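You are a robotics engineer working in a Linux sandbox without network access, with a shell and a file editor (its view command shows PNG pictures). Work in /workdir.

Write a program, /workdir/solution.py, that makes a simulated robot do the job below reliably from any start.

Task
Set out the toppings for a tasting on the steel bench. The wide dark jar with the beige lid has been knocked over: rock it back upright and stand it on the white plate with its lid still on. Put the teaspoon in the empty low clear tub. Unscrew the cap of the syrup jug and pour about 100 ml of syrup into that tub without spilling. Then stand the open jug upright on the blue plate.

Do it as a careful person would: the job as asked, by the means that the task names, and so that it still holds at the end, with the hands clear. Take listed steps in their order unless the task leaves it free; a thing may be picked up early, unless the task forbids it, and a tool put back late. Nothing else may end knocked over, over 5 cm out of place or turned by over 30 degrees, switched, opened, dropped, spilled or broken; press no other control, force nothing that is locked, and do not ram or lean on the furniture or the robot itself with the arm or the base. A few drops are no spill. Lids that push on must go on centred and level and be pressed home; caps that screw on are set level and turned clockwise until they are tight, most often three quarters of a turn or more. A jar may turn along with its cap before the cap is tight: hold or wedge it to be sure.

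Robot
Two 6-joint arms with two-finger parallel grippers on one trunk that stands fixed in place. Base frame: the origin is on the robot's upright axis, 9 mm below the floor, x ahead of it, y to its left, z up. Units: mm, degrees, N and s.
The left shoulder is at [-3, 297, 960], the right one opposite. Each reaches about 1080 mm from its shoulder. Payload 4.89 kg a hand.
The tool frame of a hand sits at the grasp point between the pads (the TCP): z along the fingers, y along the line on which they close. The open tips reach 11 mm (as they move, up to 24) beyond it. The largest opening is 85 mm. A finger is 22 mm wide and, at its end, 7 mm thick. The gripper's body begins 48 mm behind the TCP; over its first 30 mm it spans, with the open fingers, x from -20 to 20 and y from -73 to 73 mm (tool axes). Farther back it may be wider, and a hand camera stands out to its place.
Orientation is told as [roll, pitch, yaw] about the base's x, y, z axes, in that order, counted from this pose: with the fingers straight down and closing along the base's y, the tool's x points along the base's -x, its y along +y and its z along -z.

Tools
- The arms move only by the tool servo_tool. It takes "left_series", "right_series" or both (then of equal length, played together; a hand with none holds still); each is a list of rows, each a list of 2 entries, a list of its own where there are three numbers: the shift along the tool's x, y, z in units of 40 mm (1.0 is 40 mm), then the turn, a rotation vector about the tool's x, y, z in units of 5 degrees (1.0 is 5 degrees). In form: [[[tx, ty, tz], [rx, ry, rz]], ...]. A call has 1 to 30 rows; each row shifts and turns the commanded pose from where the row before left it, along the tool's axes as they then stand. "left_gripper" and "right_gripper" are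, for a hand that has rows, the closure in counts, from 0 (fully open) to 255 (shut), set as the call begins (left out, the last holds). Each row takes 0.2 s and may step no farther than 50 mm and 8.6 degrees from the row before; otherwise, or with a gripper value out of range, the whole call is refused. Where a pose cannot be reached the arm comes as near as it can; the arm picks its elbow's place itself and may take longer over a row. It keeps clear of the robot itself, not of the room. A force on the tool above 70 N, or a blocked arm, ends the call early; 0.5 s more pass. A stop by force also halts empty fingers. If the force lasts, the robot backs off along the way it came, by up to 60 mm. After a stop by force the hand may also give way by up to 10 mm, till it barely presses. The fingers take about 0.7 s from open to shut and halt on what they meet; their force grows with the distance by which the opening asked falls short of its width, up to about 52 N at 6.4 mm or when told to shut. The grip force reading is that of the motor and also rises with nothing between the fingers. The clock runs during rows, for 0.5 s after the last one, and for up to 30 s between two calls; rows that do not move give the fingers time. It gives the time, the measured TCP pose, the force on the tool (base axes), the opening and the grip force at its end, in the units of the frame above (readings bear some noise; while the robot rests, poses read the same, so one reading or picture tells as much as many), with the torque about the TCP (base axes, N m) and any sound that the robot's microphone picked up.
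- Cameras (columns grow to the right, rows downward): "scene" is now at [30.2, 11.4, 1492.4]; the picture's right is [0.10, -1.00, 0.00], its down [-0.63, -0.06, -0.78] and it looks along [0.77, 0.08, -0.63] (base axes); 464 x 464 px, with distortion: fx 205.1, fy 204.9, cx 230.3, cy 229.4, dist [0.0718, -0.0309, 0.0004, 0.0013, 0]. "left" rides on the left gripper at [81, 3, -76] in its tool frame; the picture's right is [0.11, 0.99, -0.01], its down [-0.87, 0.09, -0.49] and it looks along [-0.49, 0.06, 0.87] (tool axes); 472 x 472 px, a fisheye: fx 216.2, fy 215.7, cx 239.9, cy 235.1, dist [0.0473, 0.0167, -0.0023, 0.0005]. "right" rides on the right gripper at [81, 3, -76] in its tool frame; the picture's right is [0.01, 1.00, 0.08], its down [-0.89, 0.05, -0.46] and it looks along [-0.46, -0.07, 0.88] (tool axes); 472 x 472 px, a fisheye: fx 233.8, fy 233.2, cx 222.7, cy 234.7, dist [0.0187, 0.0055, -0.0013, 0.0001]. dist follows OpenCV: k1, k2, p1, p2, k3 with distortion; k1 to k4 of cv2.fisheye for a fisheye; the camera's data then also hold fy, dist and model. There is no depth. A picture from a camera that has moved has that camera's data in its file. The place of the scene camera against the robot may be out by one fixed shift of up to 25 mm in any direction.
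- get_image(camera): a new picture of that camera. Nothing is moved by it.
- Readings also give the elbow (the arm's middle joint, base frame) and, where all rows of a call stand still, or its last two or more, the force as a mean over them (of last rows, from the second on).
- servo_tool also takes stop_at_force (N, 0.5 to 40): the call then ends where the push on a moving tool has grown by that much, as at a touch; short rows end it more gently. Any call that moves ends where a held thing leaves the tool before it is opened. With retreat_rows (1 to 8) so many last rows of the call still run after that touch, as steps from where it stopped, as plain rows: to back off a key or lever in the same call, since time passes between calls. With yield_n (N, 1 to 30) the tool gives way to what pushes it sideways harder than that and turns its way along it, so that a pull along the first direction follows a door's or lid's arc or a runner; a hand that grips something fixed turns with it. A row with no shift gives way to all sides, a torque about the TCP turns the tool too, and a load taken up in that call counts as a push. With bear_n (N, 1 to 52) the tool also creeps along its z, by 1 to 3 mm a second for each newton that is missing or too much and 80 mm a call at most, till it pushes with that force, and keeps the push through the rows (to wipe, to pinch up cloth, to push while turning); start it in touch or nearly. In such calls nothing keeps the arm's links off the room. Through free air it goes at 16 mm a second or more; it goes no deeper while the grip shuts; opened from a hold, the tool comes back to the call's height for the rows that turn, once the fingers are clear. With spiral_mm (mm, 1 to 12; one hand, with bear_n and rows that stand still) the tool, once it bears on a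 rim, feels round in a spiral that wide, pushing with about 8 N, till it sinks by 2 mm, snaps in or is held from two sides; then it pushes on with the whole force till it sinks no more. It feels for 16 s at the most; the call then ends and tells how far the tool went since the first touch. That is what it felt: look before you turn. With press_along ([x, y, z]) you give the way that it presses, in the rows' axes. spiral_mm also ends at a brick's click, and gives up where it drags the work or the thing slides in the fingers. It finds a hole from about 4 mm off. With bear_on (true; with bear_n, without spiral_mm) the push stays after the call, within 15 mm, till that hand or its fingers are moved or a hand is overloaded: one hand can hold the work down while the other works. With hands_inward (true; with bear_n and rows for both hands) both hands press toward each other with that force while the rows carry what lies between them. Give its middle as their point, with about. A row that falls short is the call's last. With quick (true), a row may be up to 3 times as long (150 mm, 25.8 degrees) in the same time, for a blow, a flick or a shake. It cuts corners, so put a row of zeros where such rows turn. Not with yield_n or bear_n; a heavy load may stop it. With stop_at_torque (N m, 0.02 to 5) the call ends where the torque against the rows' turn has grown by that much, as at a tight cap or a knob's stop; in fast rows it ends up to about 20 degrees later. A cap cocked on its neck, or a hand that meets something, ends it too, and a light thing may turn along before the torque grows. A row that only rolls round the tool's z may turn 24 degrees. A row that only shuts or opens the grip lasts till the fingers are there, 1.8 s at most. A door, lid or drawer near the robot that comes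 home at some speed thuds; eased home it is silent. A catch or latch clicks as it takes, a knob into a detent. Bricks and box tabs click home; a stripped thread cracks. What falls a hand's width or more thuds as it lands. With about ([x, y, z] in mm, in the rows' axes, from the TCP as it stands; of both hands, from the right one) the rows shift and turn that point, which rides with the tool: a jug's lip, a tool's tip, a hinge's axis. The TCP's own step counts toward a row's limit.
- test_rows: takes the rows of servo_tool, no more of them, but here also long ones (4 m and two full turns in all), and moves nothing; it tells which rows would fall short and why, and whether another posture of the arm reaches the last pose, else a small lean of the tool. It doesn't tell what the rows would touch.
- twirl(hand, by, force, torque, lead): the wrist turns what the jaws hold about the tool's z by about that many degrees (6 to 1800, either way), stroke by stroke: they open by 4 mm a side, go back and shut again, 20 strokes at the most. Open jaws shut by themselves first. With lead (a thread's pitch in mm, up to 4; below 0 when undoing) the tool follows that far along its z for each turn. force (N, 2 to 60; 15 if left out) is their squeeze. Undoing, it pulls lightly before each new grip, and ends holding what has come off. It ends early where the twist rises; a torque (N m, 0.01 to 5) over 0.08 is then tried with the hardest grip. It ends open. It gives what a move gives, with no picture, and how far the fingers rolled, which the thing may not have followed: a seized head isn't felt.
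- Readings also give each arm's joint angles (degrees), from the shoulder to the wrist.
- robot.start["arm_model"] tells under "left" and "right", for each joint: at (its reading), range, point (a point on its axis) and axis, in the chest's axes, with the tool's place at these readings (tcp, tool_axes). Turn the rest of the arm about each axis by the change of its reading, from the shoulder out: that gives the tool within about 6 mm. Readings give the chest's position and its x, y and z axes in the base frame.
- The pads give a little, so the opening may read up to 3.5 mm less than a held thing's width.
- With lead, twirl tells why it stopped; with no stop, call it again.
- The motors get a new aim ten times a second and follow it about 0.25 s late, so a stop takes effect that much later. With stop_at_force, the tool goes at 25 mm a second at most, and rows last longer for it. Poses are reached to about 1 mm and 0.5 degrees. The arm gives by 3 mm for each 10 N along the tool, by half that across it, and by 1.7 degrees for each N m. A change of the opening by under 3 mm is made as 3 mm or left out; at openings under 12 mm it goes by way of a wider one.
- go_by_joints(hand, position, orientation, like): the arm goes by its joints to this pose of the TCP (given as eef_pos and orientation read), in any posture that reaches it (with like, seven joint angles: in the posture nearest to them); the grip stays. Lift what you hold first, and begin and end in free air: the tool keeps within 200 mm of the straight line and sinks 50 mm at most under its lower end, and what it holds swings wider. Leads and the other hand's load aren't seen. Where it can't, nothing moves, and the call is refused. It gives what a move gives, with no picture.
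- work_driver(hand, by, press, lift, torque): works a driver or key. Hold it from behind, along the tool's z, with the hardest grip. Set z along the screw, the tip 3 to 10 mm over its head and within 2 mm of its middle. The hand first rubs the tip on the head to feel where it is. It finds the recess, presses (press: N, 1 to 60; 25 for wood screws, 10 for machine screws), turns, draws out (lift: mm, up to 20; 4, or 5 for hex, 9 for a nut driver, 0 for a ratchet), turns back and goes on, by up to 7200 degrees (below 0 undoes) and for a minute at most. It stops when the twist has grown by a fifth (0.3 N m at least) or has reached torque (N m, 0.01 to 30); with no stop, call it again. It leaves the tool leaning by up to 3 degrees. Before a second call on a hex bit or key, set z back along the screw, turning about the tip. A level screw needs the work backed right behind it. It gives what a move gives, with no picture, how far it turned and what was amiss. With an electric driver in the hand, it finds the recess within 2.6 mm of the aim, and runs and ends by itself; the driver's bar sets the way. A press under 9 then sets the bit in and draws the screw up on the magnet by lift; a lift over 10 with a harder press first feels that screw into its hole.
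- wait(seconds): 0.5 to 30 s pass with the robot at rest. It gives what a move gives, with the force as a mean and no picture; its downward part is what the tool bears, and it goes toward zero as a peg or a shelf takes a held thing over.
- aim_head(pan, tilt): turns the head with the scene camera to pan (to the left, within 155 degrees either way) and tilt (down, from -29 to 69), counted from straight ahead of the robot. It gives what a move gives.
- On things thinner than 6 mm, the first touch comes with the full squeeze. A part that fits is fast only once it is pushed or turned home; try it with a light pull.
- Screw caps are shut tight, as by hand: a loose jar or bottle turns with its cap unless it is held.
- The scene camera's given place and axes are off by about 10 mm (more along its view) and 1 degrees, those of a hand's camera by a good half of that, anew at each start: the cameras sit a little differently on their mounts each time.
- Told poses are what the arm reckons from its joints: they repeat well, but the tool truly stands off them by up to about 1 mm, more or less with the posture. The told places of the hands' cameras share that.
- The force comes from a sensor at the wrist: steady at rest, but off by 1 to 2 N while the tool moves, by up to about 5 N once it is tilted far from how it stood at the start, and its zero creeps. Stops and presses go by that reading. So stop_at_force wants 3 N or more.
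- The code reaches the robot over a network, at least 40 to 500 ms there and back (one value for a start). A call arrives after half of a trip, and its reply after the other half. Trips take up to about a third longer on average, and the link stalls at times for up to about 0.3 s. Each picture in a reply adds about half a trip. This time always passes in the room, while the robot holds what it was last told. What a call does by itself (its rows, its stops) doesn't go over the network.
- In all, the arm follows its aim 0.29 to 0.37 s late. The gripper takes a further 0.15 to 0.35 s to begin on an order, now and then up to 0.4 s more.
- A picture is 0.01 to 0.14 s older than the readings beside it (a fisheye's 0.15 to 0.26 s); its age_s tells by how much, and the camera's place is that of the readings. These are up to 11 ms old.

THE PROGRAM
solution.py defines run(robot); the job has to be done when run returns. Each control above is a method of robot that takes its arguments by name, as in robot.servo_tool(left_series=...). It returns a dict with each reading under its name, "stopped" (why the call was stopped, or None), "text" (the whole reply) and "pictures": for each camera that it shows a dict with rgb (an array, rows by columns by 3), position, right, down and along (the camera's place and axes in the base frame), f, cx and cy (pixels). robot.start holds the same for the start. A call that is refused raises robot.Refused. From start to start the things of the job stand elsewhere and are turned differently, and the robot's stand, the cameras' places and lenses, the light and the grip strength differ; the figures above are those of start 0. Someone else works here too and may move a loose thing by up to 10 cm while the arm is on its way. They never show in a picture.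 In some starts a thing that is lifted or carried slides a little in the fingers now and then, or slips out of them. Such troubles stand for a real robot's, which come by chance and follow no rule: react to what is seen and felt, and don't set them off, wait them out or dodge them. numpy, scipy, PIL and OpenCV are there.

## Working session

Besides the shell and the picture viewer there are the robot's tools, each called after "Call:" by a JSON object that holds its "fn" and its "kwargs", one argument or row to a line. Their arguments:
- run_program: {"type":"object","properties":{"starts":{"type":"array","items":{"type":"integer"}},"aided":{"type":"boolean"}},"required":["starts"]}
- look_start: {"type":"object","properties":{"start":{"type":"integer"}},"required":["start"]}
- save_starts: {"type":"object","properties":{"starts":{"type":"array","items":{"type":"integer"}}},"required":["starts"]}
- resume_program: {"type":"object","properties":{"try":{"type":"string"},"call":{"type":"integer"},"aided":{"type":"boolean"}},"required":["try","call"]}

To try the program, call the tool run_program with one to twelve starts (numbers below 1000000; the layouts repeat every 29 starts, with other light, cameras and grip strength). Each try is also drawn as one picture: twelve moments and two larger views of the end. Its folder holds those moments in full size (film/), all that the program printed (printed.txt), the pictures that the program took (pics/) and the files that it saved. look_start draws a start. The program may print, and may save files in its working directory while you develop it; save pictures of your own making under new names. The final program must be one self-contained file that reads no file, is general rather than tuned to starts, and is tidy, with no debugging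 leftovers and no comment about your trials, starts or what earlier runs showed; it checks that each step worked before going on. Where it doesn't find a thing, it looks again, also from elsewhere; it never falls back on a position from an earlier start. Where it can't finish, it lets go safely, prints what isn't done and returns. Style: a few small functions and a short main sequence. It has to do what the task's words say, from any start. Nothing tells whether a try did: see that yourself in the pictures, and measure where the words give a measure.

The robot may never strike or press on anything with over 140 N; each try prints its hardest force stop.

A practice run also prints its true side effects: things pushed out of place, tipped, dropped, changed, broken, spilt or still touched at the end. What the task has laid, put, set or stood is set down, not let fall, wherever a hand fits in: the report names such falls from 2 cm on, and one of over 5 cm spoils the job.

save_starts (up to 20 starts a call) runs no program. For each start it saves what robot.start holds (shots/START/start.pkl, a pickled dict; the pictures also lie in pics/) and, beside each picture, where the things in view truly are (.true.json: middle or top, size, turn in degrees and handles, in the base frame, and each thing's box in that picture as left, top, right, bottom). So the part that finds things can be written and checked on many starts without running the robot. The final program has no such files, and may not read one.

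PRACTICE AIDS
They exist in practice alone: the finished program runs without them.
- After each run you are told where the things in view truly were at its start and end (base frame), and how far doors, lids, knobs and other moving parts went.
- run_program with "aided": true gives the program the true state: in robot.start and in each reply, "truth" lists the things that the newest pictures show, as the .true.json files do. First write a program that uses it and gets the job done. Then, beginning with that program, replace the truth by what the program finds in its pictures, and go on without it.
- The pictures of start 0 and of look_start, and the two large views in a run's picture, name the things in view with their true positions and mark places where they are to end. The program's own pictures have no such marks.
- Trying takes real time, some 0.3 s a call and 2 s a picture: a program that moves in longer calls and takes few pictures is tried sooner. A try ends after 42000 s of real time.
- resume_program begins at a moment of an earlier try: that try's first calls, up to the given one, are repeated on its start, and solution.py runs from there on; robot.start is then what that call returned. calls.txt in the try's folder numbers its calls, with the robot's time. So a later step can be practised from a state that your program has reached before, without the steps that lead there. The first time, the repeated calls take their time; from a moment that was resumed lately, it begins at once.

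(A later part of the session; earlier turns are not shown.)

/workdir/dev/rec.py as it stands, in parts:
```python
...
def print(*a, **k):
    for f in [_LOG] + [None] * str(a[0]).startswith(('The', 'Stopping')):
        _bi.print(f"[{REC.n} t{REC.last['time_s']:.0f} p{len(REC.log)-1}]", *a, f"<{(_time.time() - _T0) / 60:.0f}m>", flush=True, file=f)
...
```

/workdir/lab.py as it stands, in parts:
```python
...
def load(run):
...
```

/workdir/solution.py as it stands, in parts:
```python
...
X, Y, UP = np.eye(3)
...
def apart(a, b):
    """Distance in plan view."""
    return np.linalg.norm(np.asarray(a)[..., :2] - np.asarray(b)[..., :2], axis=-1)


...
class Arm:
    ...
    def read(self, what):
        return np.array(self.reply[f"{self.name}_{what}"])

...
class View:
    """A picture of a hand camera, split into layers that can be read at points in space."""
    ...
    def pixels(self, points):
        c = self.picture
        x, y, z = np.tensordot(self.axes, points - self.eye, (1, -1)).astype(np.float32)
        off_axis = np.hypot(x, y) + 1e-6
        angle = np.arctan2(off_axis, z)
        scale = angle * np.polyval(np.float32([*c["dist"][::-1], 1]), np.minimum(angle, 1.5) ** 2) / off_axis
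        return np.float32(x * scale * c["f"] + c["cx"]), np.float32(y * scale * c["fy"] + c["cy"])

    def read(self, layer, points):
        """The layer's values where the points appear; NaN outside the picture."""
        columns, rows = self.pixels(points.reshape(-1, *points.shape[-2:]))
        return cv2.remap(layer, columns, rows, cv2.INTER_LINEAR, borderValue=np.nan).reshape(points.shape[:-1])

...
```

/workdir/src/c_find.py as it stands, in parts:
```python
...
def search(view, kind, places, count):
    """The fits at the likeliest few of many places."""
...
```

Call:
{"fn": "run_program", "kwargs": {
  "starts": [600,601,602,603,604,605,606,607,608,609,610,611]
}}

```text
start 600: the simulator could not run this start; take another

start 601: the program ran to its end; ended at 744 s after 329 calls; force stops 0; side effects: none; picture: runs/064_start601/film.png
truly, at the start (base frame, mm): hazelnut spread jar middle [731.0, 111.0, 890.0], turned -75.0 degrees; side plate middle [786.0, 354.0, 854.0], turned -162.0 degrees; maple syrup jug middle [715.0, -246.0, 947.0], turned -148.0 degrees; portion tub middle [777.0, -395.0, 874.0], turned -111.0 degrees; side plate middle [848.0, 3.0, 854.0], turned -80.0 degrees; teaspoon middle [1061.0, -160.0, 851.0], turned 169.0 degrees; jug cap middle [718.0, -244.0, 1042.0], turned -148.0 degrees
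truly, at the end (base frame, mm): hazelnut spread jar middle [786.0, 354.0, 928.0], turned -52.0 degrees; side plate middle [786.0, 354.0, 854.0], turned -162.0 degrees; maple syrup jug middle [848.0, 7.0, 953.0], turned 106.0 degrees; portion tub middle [777.0, -395.0, 874.0], turned -111.0 degrees; side plate middle [848.0, 3.0, 854.0], turned -80.0 degrees; teaspoon middle [797.0, -398.0, 890.0], turned 169.0 degrees
truly, parts that move: sample drawer slides from 0 (shut) to 360 (open) mm: 0 at the start, 0 to 0 on the way, 0 at the end; shop scale tare button slides from 0 (shut) to 2 (open) mm: -0 at the start, -0 to -0 on the way, -0 at the end; sealer arm turns from 0 (shut) to 20 (open) degrees: -0 at the start, -0 to -0 on the way, -0 at the end; sealer time dial turns from 0 (shut) to 180 (open) degrees: 0 at the start, 0 to 0 on the way, 0 at the end; ticket drawer slides from 0 (shut) to 360 (open) mm: 0 at the start, 0 to 0 on the way, 0 at the end
Looking again, as the jug was in the way.
The tasting is set out, with about 98 ml of syrup.

start 602: the program ran to its end; ended at 623 s after 282 calls; force stops 0; side effects: none; picture: runs/064_start602/film.png
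truly, at the start (base frame, mm): hazelnut spread jar middle [840.0, 264.0, 900.0], turned 107.0 degrees; side plate middle [743.0, 392.0, 864.0], turned -180.0 degrees; maple syrup jug middle [892.0, -170.0, 957.0], turned -173.0 degrees; portion tub middle [851.0, -403.0, 885.0], turned 169.0 degrees; side plate middle [987.0, 75.0, 864.0], turned 14.0 degrees; teaspoon middle [914.0, -273.0, 861.0], turned 170.0 degrees; jug cap middle [896.0, -169.0, 1053.0], turned -161.0 degrees
truly, at the end (base frame, mm): hazelnut spread jar middle [745.0, 390.0, 938.0], turned 45.0 degrees; side plate middle [743.0, 392.0, 864.0], turned -180.0 degrees; maple syrup jug middle [983.0, 74.0, 963.0], turned -178.0 degrees; portion tub middle [851.0, -403.0, 885.0], turned 169.0 degrees; side plate middle [987.0, 75.0, 864.0], turned 14.0 degrees; teaspoon middle [871.0, -406.0, 900.0], turned 176.0 degrees; mini oven door middle [23.0, -720.0, 1018.0], turned to -0.0 degrees (shut 0.0, open 88.0)
truly, parts that move: mini oven door turns from 0 (shut) to 88 (open) degrees: -0 at the start, -0 to -0 on the way, -0 at the end; sealer time dial turns from 0 (shut) to 180 (open) degrees: 0 at the start, 0 to 0 on the way, 0 at the end; sealer arm turns from 0 (shut) to 20 (open) degrees: -0 at the start, -0 to -0 on the way, -0 at the end; sample drawer slides from 0 (shut) to 360 (open) mm: 0 at the start, 0 to 0 on the way, 0 at the end; shop scale tare button slides from 0 (shut) to 2 (open) mm: -0 at the start, -0 to -0 on the way, -0 at the end; ticket drawer slides from 0 (shut) to 360 (open) mm: 0 at the start, 0 to 0 on the way, 0 at the end
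The tasting is set out, with about 98 ml of syrup.

start 603: the program ran to its end; ended at 637 s after 313 calls; force stops 0; side effects: none; picture: runs/064_start603/film.png
truly, at the start (base frame, mm): hazelnut spread jar middle [858.0, 107.0, 902.0], turned -93.0 degrees; side plate middle [736.0, 483.0, 866.0], turned 15.0 degrees; maple syrup jug middle [754.0, -46.0, 959.0], turned 95.0 degrees; portion tub middle [687.0, -248.0, 887.0], turned 117.0 degrees; side plate middle [1034.0, -129.0, 866.0], turned 36.0 degrees; teaspoon middle [913.0, -545.0, 863.0], turned -106.0 degrees; jug cap middle [755.0, -50.0, 1055.0], turned 120.0 degrees
truly, at the end (base frame, mm): hazelnut spread jar middle [741.0, 484.0, 940.0], turned 62.0 degrees; side plate middle [736.0, 483.0, 866.0], turned 15.0 degrees; maple syrup jug middle [1031.0, -131.0, 965.0], turned -136.0 degrees; portion tub middle [687.0, -248.0, 887.0], turned 117.0 degrees; side plate middle [1034.0, -129.0, 866.0], turned 36.0 degrees; teaspoon middle [693.0, -228.0, 902.0], turned -108.0 degrees
truly, parts that move: sample drawer slides from 0 (shut) to 360 (open) mm: 0 at the start, 0 to 0 on the way, 0 at the end; sealer arm turns from 0 (shut) to 20 (open) degrees: -0 at the start, -0 to -0 on the way, -0 at the end; sealer time dial turns from 0 (shut) to 180 (open) degrees: 0 at the start, 0 to 0 on the way, 0 at the end; shop scale tare button slides from 0 (shut) to 2 (open) mm: -0 at the start, -0 to -0 on the way, -0 at the end; ticket drawer slides from 0 (shut) to 360 (open) mm: 0 at the start, 0 to 0 on the way, 0 at the end
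Looking again, as the right arm stopped in row 2 (right hand): the held thing left the tool; the commanded pose is now the measured one.
The tasting is set out, with about 97 ml of syrup.

start 604: the program ran to its end; ended at 575 s after 287 calls; force stops 0; side effects: none; picture: runs/064_start604/film.png
truly, at the start (base frame, mm): hazelnut spread jar middle [715.0, -507.0, 901.0], turned 80.0 degrees; side plate middle [833.0, -389.0, 866.0], turned 121.0 degrees; maple syrup jug middle [562.0, -550.0, 958.0], turned -101.0 degrees; portion tub middle [381.0, -664.0, 886.0], turned 146.0 degrees; side plate middle [540.0, -838.0, 866.0], turned 155.0 degrees; teaspoon middle [182.0, -868.0, 863.0], turned -13.0 degrees; jug cap middle [563.0, -546.0, 1054.0], turned -45.0 degrees
truly, at the end (base frame, mm): hazelnut spread jar middle [835.0, -390.0, 939.0], turned 58.0 degrees; side plate middle [834.0, -389.0, 866.0], turned 121.0 degrees; maple syrup jug middle [540.0, -837.0, 964.0], turned 94.0 degrees; portion tub middle [382.0, -666.0, 886.0], turned 146.0 degrees; side plate middle [540.0, -839.0, 866.0], turned 155.0 degrees; teaspoon middle [371.0, -648.0, 901.0], turned -58.0 degrees; jug cap middle [550.0, -545.0, 866.0], turned 173.0 degrees
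truly, parts that move: sample drawer slides from 0 (shut) to 360 (open) mm: 0 at the start, 0 to 0 on the way, 0 at the end; shop scale tare button slides from 0 (shut) to 2 (open) mm: -0 at the start, -0 to -0 on the way, -0 at the end; sealer time dial turns from 0 (shut) to 180 (open) degrees: 0 at the start, 0 to 0 on the way, 0 at the end; sealer arm turns from 0 (shut) to 20 (open) degrees: -0 at the start, -0 to -0 on the way, -0 at the end; ticket drawer slides from 0 (shut) to 360 (open) mm: 0 at the start, 0 to 0 on the way, 0 at the end
Looking again, as the jug was in the way.
The tasting is set out, with about 101 ml of syrup.

start 605: the program ran to its end; ended at 611 s after 287 calls; force stops 0; side effects: none; picture: runs/064_start605/film.png
truly, at the start (base frame, mm): hazelnut spread jar middle [877.0, 255.0, 903.0], turned 76.0 degrees; side plate middle [886.0, 402.0, 867.0], turned 12.0 degrees; maple syrup jug middle [861.0, 158.0, 960.0], turned -9.0 degrees; portion tub middle [726.0, -222.0, 888.0], turned -139.0 degrees; side plate middle [948.0, -70.0, 867.0], turned 107.0 degrees; teaspoon middle [865.0, -405.0, 864.0], turned -158.0 degrees
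truly, at the end (base frame, mm): hazelnut spread jar middle [886.0, 410.0, 941.0], turned 145.0 degrees; side plate middle [886.0, 409.0, 867.0], turned 9.0 degrees; maple syrup jug middle [949.0, -66.0, 966.0], turned 88.0 degrees; portion tub middle [726.0, -222.0, 888.0], turned -139.0 degrees; side plate middle [948.0, -70.0, 867.0], turned 107.0 degrees; teaspoon middle [748.0, -226.0, 903.0], turned 174.0 degrees
truly, parts that move: shop scale tare button slides from 0 (shut) to 2 (open) mm: -0 at the start, -0 to -0 on the way, -0 at the end; sample drawer slides from 0 (shut) to 360 (open) mm: 0 at the start, 0 to 0 on the way, 0 at the end; sealer time dial turns from 0 (shut) to 180 (open) degrees: 0 at the start, 0 to 0 on the way, 0 at the end; sealer arm turns from 0 (shut) to 20 (open) degrees: -0 at the start, -0 to -0 on the way, -0 at the end; ticket drawer slides from 0 (shut) to 360 (open) mm: 0 at the start, 0 to 0 on the way, 0 at the end
The tasting is set out, with about 98 ml of syrup.

start 606: the program ran to its end; ended at 668 s after 311 calls; force stops 0; side effects: none; picture: runs/064_start606/film.png
truly, at the start (base frame, mm): hazelnut spread jar middle [798.0, 274.0, 902.0], turned 95.0 degrees; side plate middle [766.0, 547.0, 866.0], turned 5.0 degrees; maple syrup jug middle [805.0, -15.0, 959.0], turned 89.0 degrees; portion tub middle [812.0, -208.0, 886.0], turned 100.0 degrees; side plate middle [1018.0, 8.0, 866.0], turned -24.0 degrees; teaspoon middle [961.0, -285.0, 863.0], turned -145.0 degrees
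truly, at the end (base frame, mm): hazelnut spread jar middle [767.0, 546.0, 940.0], turned 116.0 degrees; side plate middle [766.0, 547.0, 866.0], turned 5.0 degrees; maple syrup jug middle [1017.0, 11.0, 965.0], turned 107.0 degrees; portion tub middle [812.0, -208.0, 886.0], turned 100.0 degrees; side plate middle [1018.0, 9.0, 866.0], turned -24.0 degrees; teaspoon middle [830.0, -201.0, 902.0], turned -159.0 degrees; mini oven door middle [138.0, -808.0, 1019.0], turned to -0.0 degrees (shut 0.0, open 88.0)
truly, parts that move: mini oven door turns from 0 (shut) to 88 (open) degrees: -0 at the start, -0 to -0 on the way, -0 at the end; sample drawer slides from 0 (shut) to 360 (open) mm: 0 at the start, 0 to 0 on the way, 0 at the end; shop scale tare button slides from 0 (shut) to 2 (open) mm: -0 at the start, -0 to -0 on the way, -0 at the end; ticket drawer slides from 0 (shut) to 360 (open) mm: 0 at the start, 0 to 0 on the way, 0 at the end; sealer time dial turns from 0 (shut) to 180 (open) degrees: 0 at the start, 0 to 0 on the way, 0 at the end; sealer arm turns from 0 (shut) to 20 (open) degrees: -0 at the start, -0 to -0 on the way, -0 at the end; print key slides from 0 (shut) to 2 (open) mm: -0 at the start, -0 to -0 on the way, -0 at the end
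Looking again, as the tub has moved.
The tasting is set out, with about 95 ml of syrup.

start 607: the program ran to its end; ended at 687 s after 292 calls; force stops 0; side effects: none; picture: runs/064_start607/film.png
truly, at the start (base frame, mm): hazelnut spread jar middle [888.0, 170.0, 897.0], turned 84.0 degrees; side plate middle [900.0, 515.0, 861.0], turned -44.0 degrees; maple syrup jug middle [775.0, 27.0, 954.0], turned 55.0 degrees; portion tub middle [807.0, -365.0, 882.0], turned -58.0 degrees; side plate middle [1052.0, -199.0, 861.0], turned -18.0 degrees; teaspoon middle [760.0, -530.0, 858.0], turned -115.0 degrees; jug cap middle [773.0, 23.0, 1050.0], turned 75.0 degrees
truly, at the end (base frame, mm): hazelnut spread jar middle [901.0, 515.0, 935.0], turned 100.0 degrees; side plate middle [900.0, 515.0, 861.0], turned -44.0 degrees; maple syrup jug middle [1047.0, -195.0, 960.0], turned 136.0 degrees; portion tub middle [807.0, -365.0, 882.0], turned -58.0 degrees; side plate middle [1052.0, -199.0, 861.0], turned -18.0 degrees; teaspoon middle [826.0, -359.0, 897.0], turned -160.0 degrees
truly, parts that move: sample drawer slides from 0 (shut) to 360 (open) mm: 0 at the start, 0 to 0 on the way, 0 at the end; shop scale tare button slides from 0 (shut) to 2 (open) mm: -0 at the start, -0 to -0 on the way, -0 at the end; ticket drawer slides from 0 (shut) to 360 (open) mm: 0 at the start, 0 to 0 on the way, 0 at the end; sealer time dial turns from 0 (shut) to 180 (open) degrees: 0 at the start, 0 to 0 on the way, 0 at the end; sealer arm turns from 0 (shut) to 20 (open) degrees: -0 at the start, -0 to -0 on the way, -0 at the end; print key slides from 0 (shut) to 2 (open) mm: -0 at the start, -0 to -0 on the way, -0 at the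 end; sweets key slides from 0 (shut) to 2 (open) mm: -0 at the start, -0 to -0 on the way, -0 at the end; pastry key slides from 0 (shut) to 2 (open) mm: -0 at the start, -0 to -0 on the way, -0 at the end
Looking again, as the right arm stopped in row 7 (right hand): the held thing left the tool; the commanded pose is now the measured one.
The tasting is set out, with about 98 ml of syrup.

start 608: the program ran to its end; ended at 595 s after 275 calls; force stops 0; side effects: none; picture: runs/064_start608/film.png
truly, at the start (base frame, mm): hazelnut spread jar middle [826.0, 173.0, 902.0], turned 104.0 degrees; side plate middle [722.0, 287.0, 866.0], turned -91.0 degrees; maple syrup jug middle [696.0, -220.0, 959.0], turned 83.0 degrees; portion tub middle [857.0, -310.0, 886.0], turned -178.0 degrees; side plate middle [1020.0, -144.0, 866.0], turned -154.0 degrees; teaspoon middle [737.0, -365.0, 863.0], turned -124.0 degrees; jug cap middle [695.0, -224.0, 1054.0], turned 83.0 degrees
truly, at the end (base frame, mm): hazelnut spread jar middle [717.0, 287.0, 940.0], turned 83.0 degrees; side plate middle [722.0, 287.0, 866.0], turned -91.0 degrees; maple syrup jug middle [1020.0, -140.0, 965.0], turned 95.0 degrees; portion tub middle [857.0, -310.0, 886.0], turned -178.0 degrees; side plate middle [1020.0, -144.0, 866.0], turned -154.0 degrees; teaspoon middle [874.0, -300.0, 902.0], turned -153.0 degrees
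truly, parts that move: sample drawer slides from 0 (shut) to 360 (open) mm: 0 at the start, 0 to 0 on the way, 0 at the end; sealer time dial turns from 0 (shut) to 180 (open) degrees: 0 at the start, 0 to 0 on the way, 0 at the end; sealer arm turns from 0 (shut) to 20 (open) degrees: -0 at the start, -0 to -0 on the way, -0 at the end; shop scale tare button slides from 0 (shut) to 2 (open) mm: -0 at the start, -0 to -0 on the way, -0 at the end; ticket drawer slides from 0 (shut) to 360 (open) mm: 0 at the start, 0 to 0 on the way, 0 at the end
The tasting is set out, with about 98 ml of syrup.

start 609: the program ran to its end; ended at 637 s after 287 calls; force stops 0; side effects: none; picture: runs/064_start609/film.png
truly, at the start (base frame, mm): hazelnut spread jar middle [869.0, 218.0, 905.0], turned 101.0 degrees; side plate middle [765.0, 332.0, 869.0], turned -107.0 degrees; maple syrup jug middle [760.0, -9.0, 961.0], turned -146.0 degrees; portion tub middle [716.0, -272.0, 889.0], turned 53.0 degrees; side plate middle [1022.0, 15.0, 869.0], turned -164.0 degrees; teaspoon middle [948.0, -385.0, 866.0], turned 100.0 degrees
truly, at the end (base frame, mm): hazelnut spread jar middle [768.0, 330.0, 942.0], turned 169.0 degrees; side plate middle [765.0, 332.0, 869.0], turned -107.0 degrees; maple syrup jug middle [1022.0, 16.0, 967.0], turned 143.0 degrees; portion tub middle [716.0, -272.0, 889.0], turned 53.0 degrees; side plate middle [1022.0, 15.0, 869.0], turned -164.0 degrees; teaspoon middle [720.0, -292.0, 904.0], turned 100.0 degrees
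truly, parts that move: sample drawer slides from 0 (shut) to 360 (open) mm: 0 at the start, 0 to 0 on the way, 0 at the end; shop scale tare button slides from 0 (shut) to 2 (open) mm: -0 at the start, -0 to -0 on the way, -0 at the end; sealer time dial turns from 0 (shut) to 180 (open) degrees: 0 at the start, 0 to 0 on the way, 0 at the end; sealer arm turns from 0 (shut) to 20 (open) degrees: -0 at the start, -0 to -0 on the way, -0 at the end; ticket drawer slides from 0 (shut) to 360 (open) mm: 0 at the start, 0 to 0 on the way, 0 at the end
The tasting is set out, with about 108 ml of syrup.

start 610: the program ran to its end; ended at 582 s after 277 calls; force stops 0; side effects: none; picture: runs/064_start610/film.png
truly, at the start (base frame, mm): hazelnut spread jar middle [895.0, 159.0, 901.0], turned 86.0 degrees; side plate middle [815.0, 454.0, 865.0], turned -91.0 degrees; maple syrup jug middle [833.0, -11.0, 958.0], turned 165.0 degrees; portion tub middle [741.0, -433.0, 886.0], turned -108.0 degrees; side plate middle [1009.0, -75.0, 865.0], turned 2.0 degrees; teaspoon middle [945.0, -224.0, 862.0], turned 17.0 degrees
truly, at the end (base frame, mm): hazelnut spread jar middle [816.0, 455.0, 939.0], turned 114.0 degrees; side plate middle [815.0, 454.0, 865.0], turned -91.0 degrees; maple syrup jug middle [1006.0, -75.0, 964.0], turned 123.0 degrees; portion tub middle [741.0, -433.0, 886.0], turned -108.0 degrees; side plate middle [1009.0, -75.0, 865.0], turned 2.0 degrees; teaspoon middle [722.0, -441.0, 901.0], turned 18.0 degrees
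truly, parts that move: sample drawer slides from 0 (shut) to 360 (open) mm: 0 at the start, 0 to 0 on the way, 0 at the end; shop scale tare button slides from 0 (shut) to 2 (open) mm: -0 at the start, -0 to -0 on the way, -0 at the end; ticket drawer slides from 0 (shut) to 360 (open) mm: 0 at the start, 0 to 0 on the way, 0 at the end; sealer time dial turns from 0 (shut) to 180 (open) degrees: 0 at the start, 0 to 0 on the way, 0 at the end; print key slides from 0 (shut) to 2 (open) mm: -0 at the start, -0 to -0 on the way, -0 at the end; sealer arm turns from 0 (shut) to 20 (open) degrees: -0 at the start, -0 to -0 on the way, -0 at the end
The tasting is set out, with about 97 ml of syrup.

start 611: the program ran to its end; ended at 734 s after 305 calls; force stops 0; side effects: none; picture: runs/064_start611/film.png
truly, at the start (base frame, mm): hazelnut spread jar middle [985.0, 96.0, 893.0], turned -91.0 degrees; side plate middle [810.0, 309.0, 857.0], turned -172.0 degrees; maple syrup jug middle [680.0, 95.0, 949.0], turned 94.0 degrees; portion tub middle [679.0, -362.0, 877.0], turned 46.0 degrees; side plate middle [981.0, -124.0, 857.0], turned -167.0 degrees; teaspoon middle [797.0, -397.0, 854.0], turned 47.0 degrees; jug cap middle [681.0, 92.0, 1045.0], turned 141.0 degrees
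truly, at the end (base frame, mm): hazelnut spread jar middle [814.0, 300.0, 930.0], turned 130.0 degrees; side plate middle [810.0, 309.0, 857.0], turned -172.0 degrees; maple syrup jug middle [979.0, -120.0, 955.0], turned 126.0 degrees; portion tub middle [679.0, -362.0, 877.0], turned 46.0 degrees; side plate middle [981.0, -124.0, 857.0], turned -167.0 degrees; teaspoon middle [665.0, -377.0, 892.0], turned 47.0 degrees
truly, parts that move: sample drawer slides from 0 (shut) to 360 (open) mm: 0 at the start, 0 to 0 on the way, 0 at the end; sealer time dial turns from 0 (shut) to 180 (open) degrees: 0 at the start, 0 to 0 on the way, 0 at the end; sealer arm turns from 0 (shut) to 20 (open) degrees: -0 at the start, -0 to -0 on the way, -0 at the end; shop scale tare button slides from 0 (shut) to 2 (open) mm: -0 at the start, -0 to -0 on the way, -0 at the end; ticket drawer slides from 0 (shut) to 360 (open) mm: 0 at the start, 0 to 0 on the way, 0 at the end
Looking again, as the jug was in the way.
The tasting is set out, with about 95 ml of syrup.
```

View /workdir/runs/064_start603/film.png

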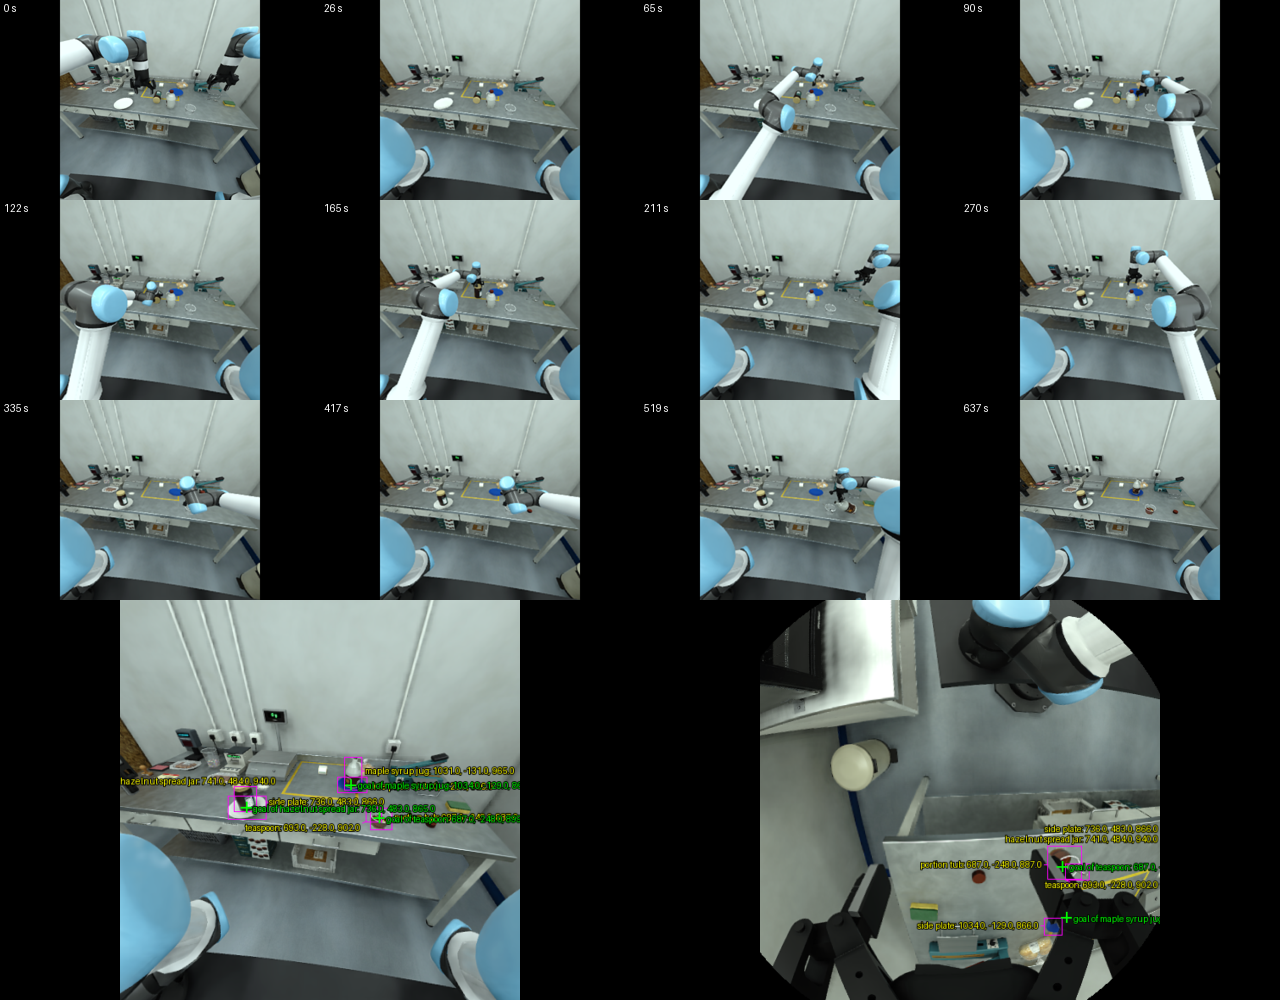

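```bash
cd /workdir && ls runs/064_start603 runs/064_start603/film; ls runs/064_start603/pics | tail -6; tail -5 runs/064_start603/calls.txt; cat runs/064_start603/pics/$(ls runs/064_start603/pics | grep json | tail -1); grep -h -i -A12 '"portion tub"' shots/0/pics/*scene*.true.json shots/0/*scene*.true.json 2>/dev/null | head -60 | cut -c1-600
```

```text
runs/064_start603:
calls.txt
film
film.png
pics
printed.txt
solution.py

runs/064_start603/film:
00_0s.png
01_26s.png
02_65s.png
03_90s.png
04_122s.png
05_165s.png
06_211s.png
07_270s.png
08_335s.png
09_417s.png
10_519s.png
11_637s.png
342_right.json
342_right.png
351_right.json
351_right.png
354_right.json
354_right.png
309 626.4 s servo_tool
310 627.4 s servo_tool
311 627.5 s get_image
312 634.6 s servo_tool
313 636.8 s servo_tool
{"position": [949.0, -119.4, 1250.5], "right": [0.2575, -0.9508, 0.1726], "down": [-0.9639, -0.2654, -0.024], "along": [0.0686, -0.1601, -0.9847], "f": 238.8, "cx": 221.8, "cy": 241.3, "fy": 238.3, "dist": [0.0399, -0.0014, 0.0033, 0.0004], "model": "fisheye", "age_s": 0.171}{"time_s": 0.0, "things": [{"name": "hazelnut spread jar", "centre": [774.0, 168.0, 904.0], "size": [92.0, 92.0, 155.0], "yaw": 95.0, "tilt": 90, "foot_top_z": [852.0, 957.0], "box": [201, 212, 221, 235]}, {"name": "side plate", "centre": [765.0, 332.0, 869.0], "size": [200.0, 197.0, 20.0], "yaw": -107.0, "tilt": 0, "foot_top_z": [859.0, 879.0], "box": [156, 219, 198, 245]}, {"name": "maple syrup jug", "centre": [760.0, -9.0, 961.0], "size": [108.0, 98.0, 205.0], "yaw": -146.0, "tilt": 0, "foot_top_z": [859.0, 1064.0], "box": [236, 206, 260, 244]}, {"name": "portion tub", "centre": [716.0, -27
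```

```bash
cd /workdir && cat > tmp/ends.py <<'EOF'
import glob,cv2,json,numpy as np,sys
exec(open('solution.py').read())
tubs={601:(777,-395,874),602:(851,-403,885),603:(687,-248,887),604:(382,-666,886),605:(726,-222,888),606:(812,-208,886),607:(807,-365,882),608:(857,-310,886),609:(716,-272,889),610:(741,-433,886),611:(679,-362,877)}
A=[];B=[]
for s,c in tubs.items():
    d=f'runs/064_start{s}'
    im=cv2.imread(glob.glob(d+'/film/11_*')[0])[170:300,90:390];im=cv2.resize(im,None,fx=1.75,fy=1.75,interpolation=cv2.INTER_CUBIC)
    cv2.putText(im,str(s),(4,20),0,.7,(0,0,255),2);A.append(im)
    at=np.array(c,float)-[0,0,30.5];last=None
    for f in sorted(glob.glob(d+'/pics/*.json'),key=lambda f:int(f.split('/')[-1].split('_')[0])):
        p=json.load(open(f))
        if p.get('model')!='fisheye': continue
        if np.linalg.norm(np.array(p['position'])-at)<260 and apart(p['position'],at)<110: last=f,p
    f,p=last;p['rgb']=cv2.imread(f[:-4]+'png')[...,::-1];p['position']=np.array(p['position'])
    v=View(p,(np.zeros(3),np.eye(3)),np.zeros(3));u,w=v.pixels((at+30*UP)[None]);im=cv2.getRectSubPix(np.ascontiguousarray(p['rgb'][...,::-1]),(190,190),(float(u[0]),float(w[0])))
    im=cv2.resize(im,None,fx=2,fy=2,interpolation=cv2.INTER_CUBIC);cv2.putText(im,str(s),(4,20),0,.7,(0,0,255),2);B.append(im)
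A.append(0*A[0]);B.append(0*B[0])
cv2.imwrite('tmp/ends.png',np.vstack([np.hstack(A[i:i+3]) for i in range(0,12,3)]))
cv2.imwrite('tmp/tubs.png',np.vstack([np.hstack(B[i:i+4]) for i in range(0,12,4)]))
EOF
python3 tmp/ends.py; cmp solution.py runs/064_start601/solution.py && echo same
```

```text
same
```

View /workdir/tmp/ends.png

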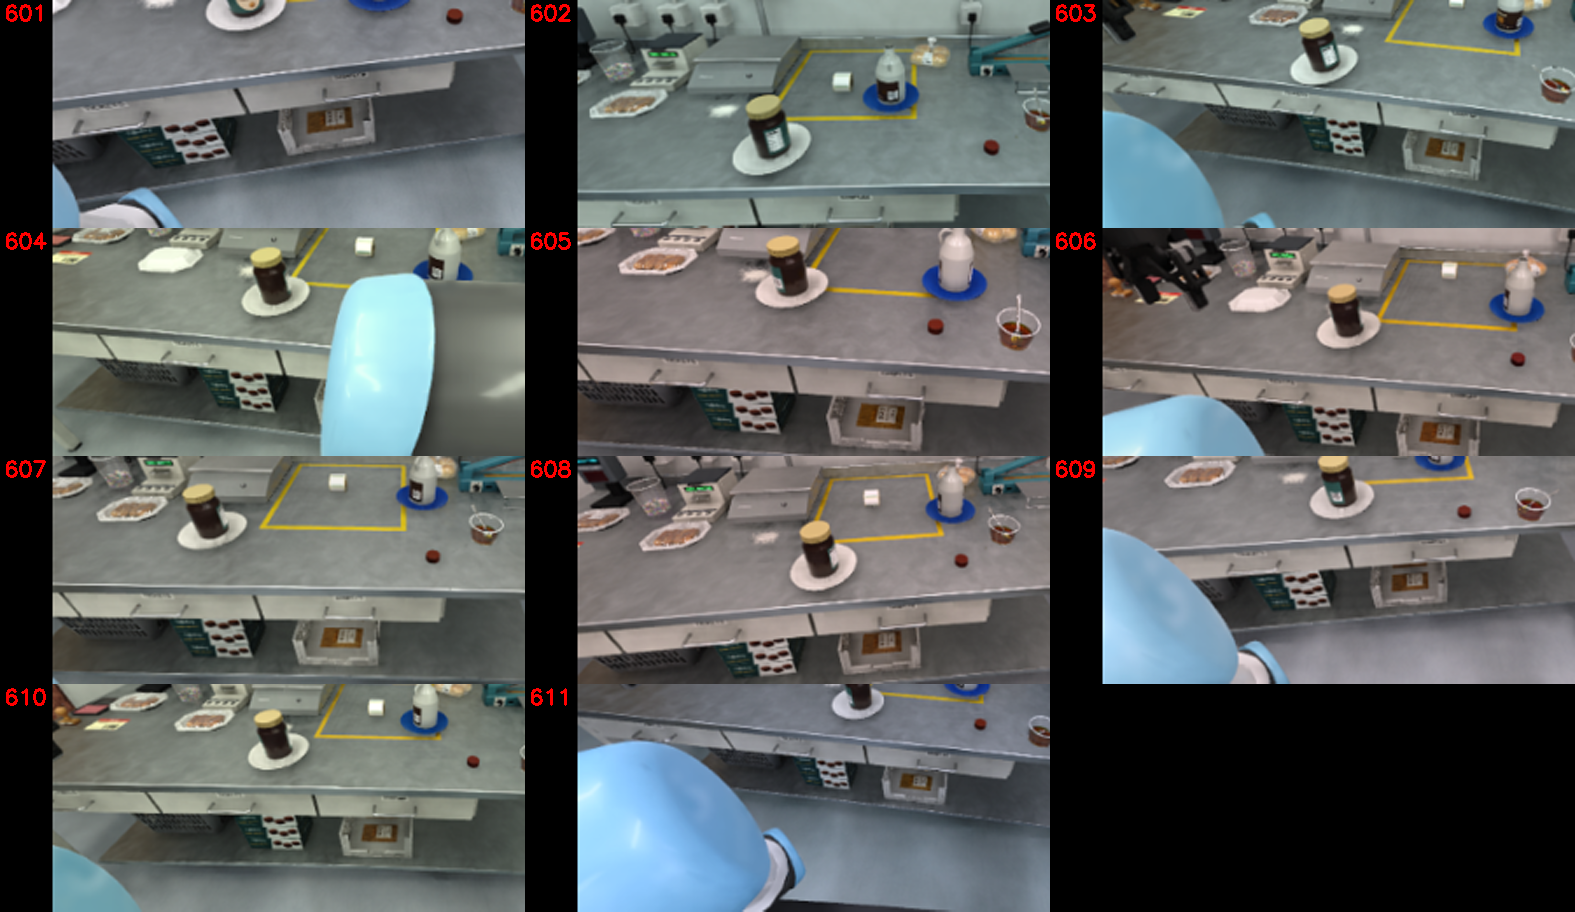

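View /workdir/tmp/tubs.png

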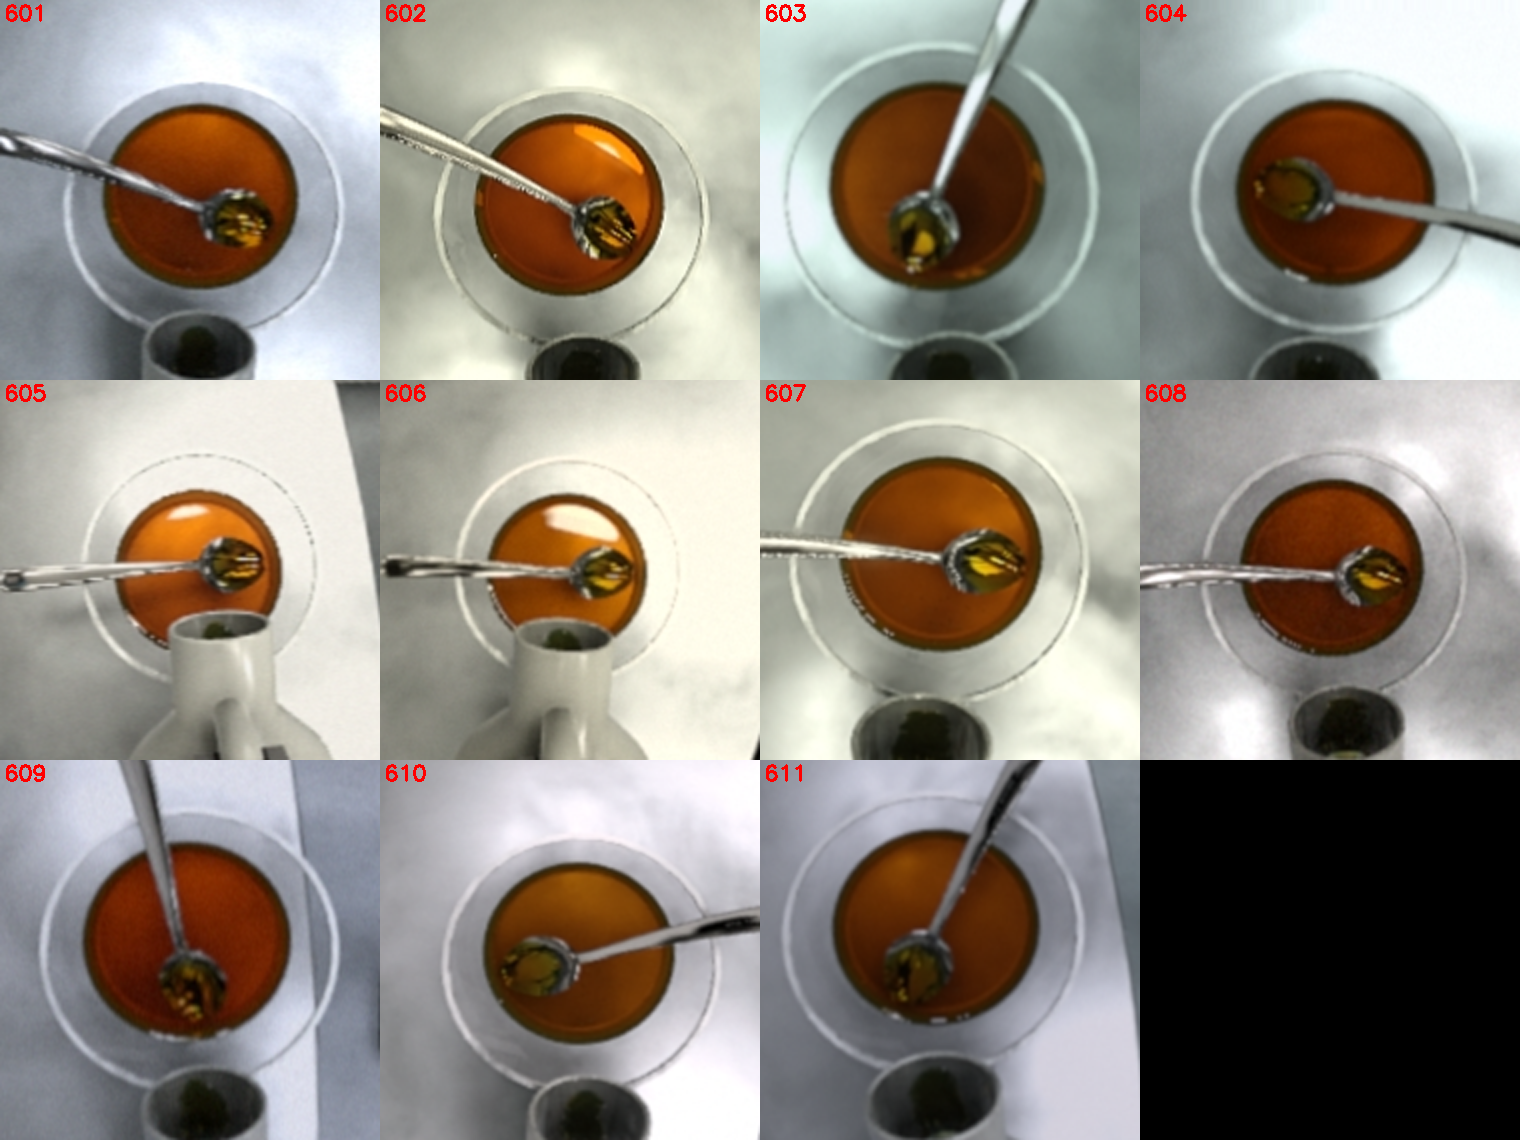

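```bash
cd /workdir && cat > tmp/weigh.py <<'EOF'
import pickle,glob,re,numpy as np
R=[]
for f in sorted(glob.glob('runs/0[456]*/rec.pkl')):
    log=open(f[:-7]+'log.txt').read();m=re.search(r'about (\d+) ml',log)
    if not m or 'take_stock' not in log: continue
    d=pickle.load(open(f,'rb'))
    if 'calls' not in d: continue
    C=[c for _,c in d['calls']];N=[n for n,_ in d['calls']]
    first=int(re.search(r'\[(\d+) t\d+ p\d+\] DEV pour',log)[1]);W={0:[],1:[]}
    for h in('left','right'):
        for i in range(3,len(C)):
            o=[c[h+'_opening'] for c in C[i-3:i+1]]
            if 50<o[1]<65 and 27<o[2]<44 and 27<o[3]<44:
                w=C[i-3][h+'_force'][2]-C[i][h+'_force'][2]
                if w>7 and C[i][h+'_eef_pos'][2]-C[i-1][h+'_eef_pos'][2]>8: W[N[i]>first].append(w)
    if W[0] and W[1]:
        R.append((int(m[1]),np.median(W[0])-np.median(W[1])));print(f[5:18],m[1],np.round(W[0],2),np.round(W[1],2),round(R[-1][1],2))
R=np.array(R);print(len(R),'camera ml',R[:,0].mean(),'weight loss N median/mean/sd',np.median(R[:,1]),R[:,1].mean(),R[:,1].std())
print('ml at 1.33 g/ml:',np.median(R[:,1])/9.81/1.33*1000)
EOF
python3 tmp/weigh.py; grep -c . runs/064_start603/calls.txt; python3 - <<'EOF'
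import cv2,glob,numpy as np
A=[]
for s in range(601,612):
    im=cv2.imread(glob.glob(f'/workdir/runs/064_start{s}/film/11_*')[0])[110:290,130:450];im=cv2.resize(im,None,fx=1.65,fy=1.65,interpolation=cv2.INTER_CUBIC);cv2.putText(im,str(s),(4,20),0,.7,(0,0,255),2);A.append(im)
A.append(0*A[0]);cv2.imwrite('/workdir/tmp/ends2.png',np.vstack([np.hstack(A[i:i+3]) for i in range(0,12,3)]))
EOF
```

```text
313Traceback (most recent call last):
  File "/workdir/tmp/weigh.py", line 9, in <module>
    first=int(re.search(r'\[(\d+) t\d+ p\d+\] DEV pour',log)[1]);W={0:[],1:[]}
              ~~~~~~~~~~~~~~~~~~~~~~~~~~~~~~~~~~~~~~~~~~~~~~^^^
TypeError: 'NoneType' object is not subscriptable
```

View /workdir/tmp/ends2.png

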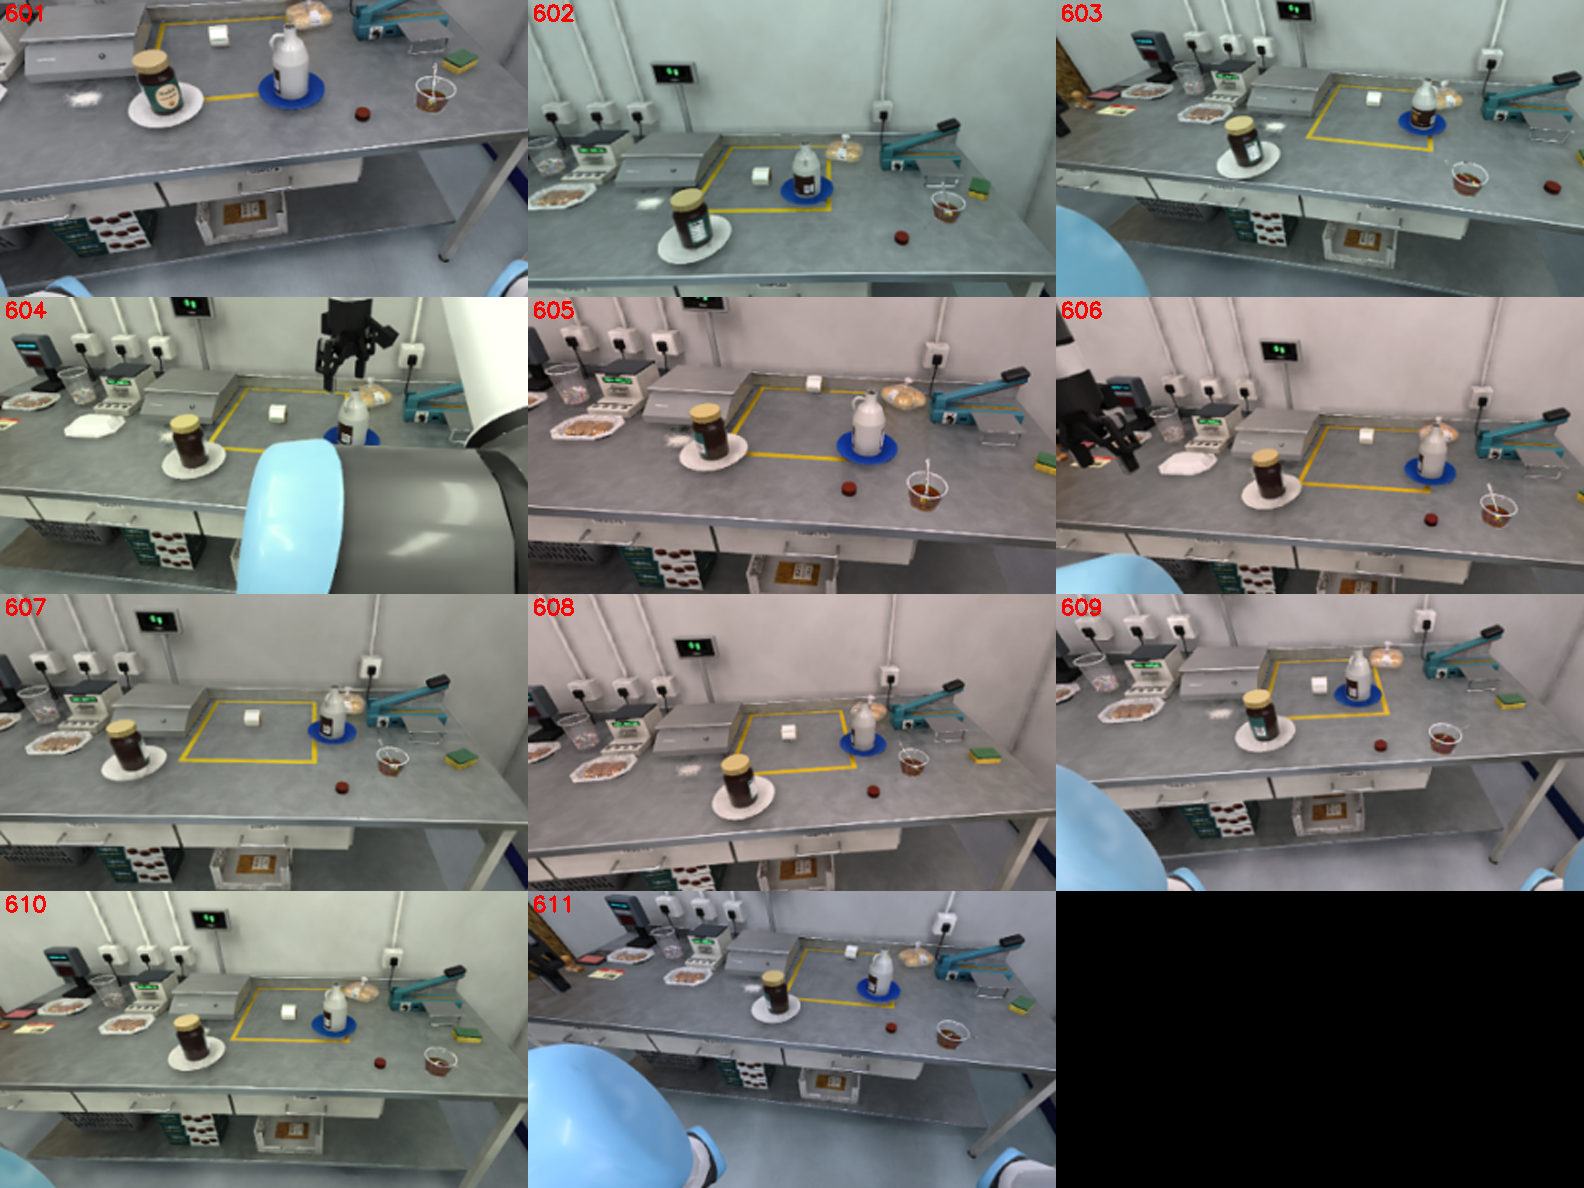

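```bash
cd /workdir && sed -i "s|if not m or 'take_stock' not in log|if not m or 'take_stock' not in log or 'DEV pour' not in log|" tmp/weigh.py && python3 tmp/weigh.py | tail -42; python3 - <<'EOF'
import cv2,glob,numpy as np
A=[]
for s in (603,607):
    F=sorted(glob.glob(f'/workdir/runs/064_start{s}/pics/*.png'),key=lambda f:int(f.split('/')[-1].split('_')[0]))[14:];print(s,len(F))
    for f in F:
        im=cv2.resize(cv2.imread(f),(140,140),interpolation=cv2.INTER_AREA);cv2.putText(im,f"{s}:{f.split('/')[-1][:3]}",(2,12),0,.42,(0,0,255),1);A.append(im)
    A+=[0*A[0]]*(-len(A)%12)
cv2.imwrite('/workdir/tmp/m.png',np.vstack([np.hstack(A[i:i+12]) for i in range(0,len(A),12)]))
EOF
```

```text
047_start148/ 95 [13.3 13.9] [12.4] 1.2
047_start149/ 98 [12.1] [11.] 1.1
047_start150/ 97 [11.1] [9.8] 1.3
047_start151/ 103 [12.3 12.1] [10.7] 1.5
047_start153/ 100 [12.1 11.7] [11.5] 0.4
047_start156/ 103 [12.  12.1 11.6 11.7] [10.7] 1.15
047_start157/ 95 [11.6] [11.] 0.6
047_start158/ 97 [12.1] [10.9] 1.2
047_start160/ 101 [12.7] [11.] 1.7
047_start161/ 100 [10.] [9.6] 0.4
047_start162/ 98 [10.7 11.8] [8.6] 2.65
048_start153/ 103 [12.7 11.6] [11.2] 0.95
048_start176/ 95 [12.3 13.2] [11.7] 1.05
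048_start181/ 97 [12.4] [11.1] 1.3
048_start182/ 98 [12.3 12.2] [11.4] 0.85
048_start188/ 98 [13.5] [11.9] 1.6
048_start194/ 101 [10.7] [10.6] 0.1
048_start197/ 100 [11.9] [10.5] 1.4
048_start198/ 98 [10.6 10.4] [9.3] 1.2
048_start199/ 97 [13.5 13.7] [12.1] 1.5
048_start202/ 97 [12.2] [12.] 0.2
052_start203/ 98 [13.4] [11.5] 1.9
052_start204/ 98 [12.] [10.3] 1.7
052_start208/ 98 [13.8] [12.9] 0.9
052_start209/ 97 [14.3 13.1] [11.7 12.2] 1.75
052_start210/ 101 [12.2] [10.7] 1.5
052_start212/ 95 [10.4] [9.6] 0.8
052_start213/ 98 [12.6] [11.] 1.6
052_start221/ 100 [11.4 10.6] [9.9] 1.1
052_start222/ 95 [10.9 12. ] [10.7] 0.75
060_start207/ 101 [12.5] [11.9] 0.6
060_start241/ 95 [10.6] [10.] 0.6
060_start243/ 100 [13.6 13.7] [11.7] 1.95
060_start246/ 97 [14.] [13.] 1.0
060_start247/ 95 [10.2] [9.9] 0.3
060_start248/ 98 [10.3] [9.5] 0.8
060_start254/ 97 [14.3] [12.6 13.1] 1.45
060_start255/ 97 [12.] [11.5] 0.5
060_start256/ 101 [11.9 12. ] [9.9] 2.05
060_start257/ 100 [12.4 12.4] [11.1] 1.3
53 camera ml 98.18867924528301 weight loss N median/mean/sd 1.0500000000000007 1.0264150943396229 0.6379214310751686
ml at 1.33 g/ml: 80.47642040882026
603 54
607 47
```

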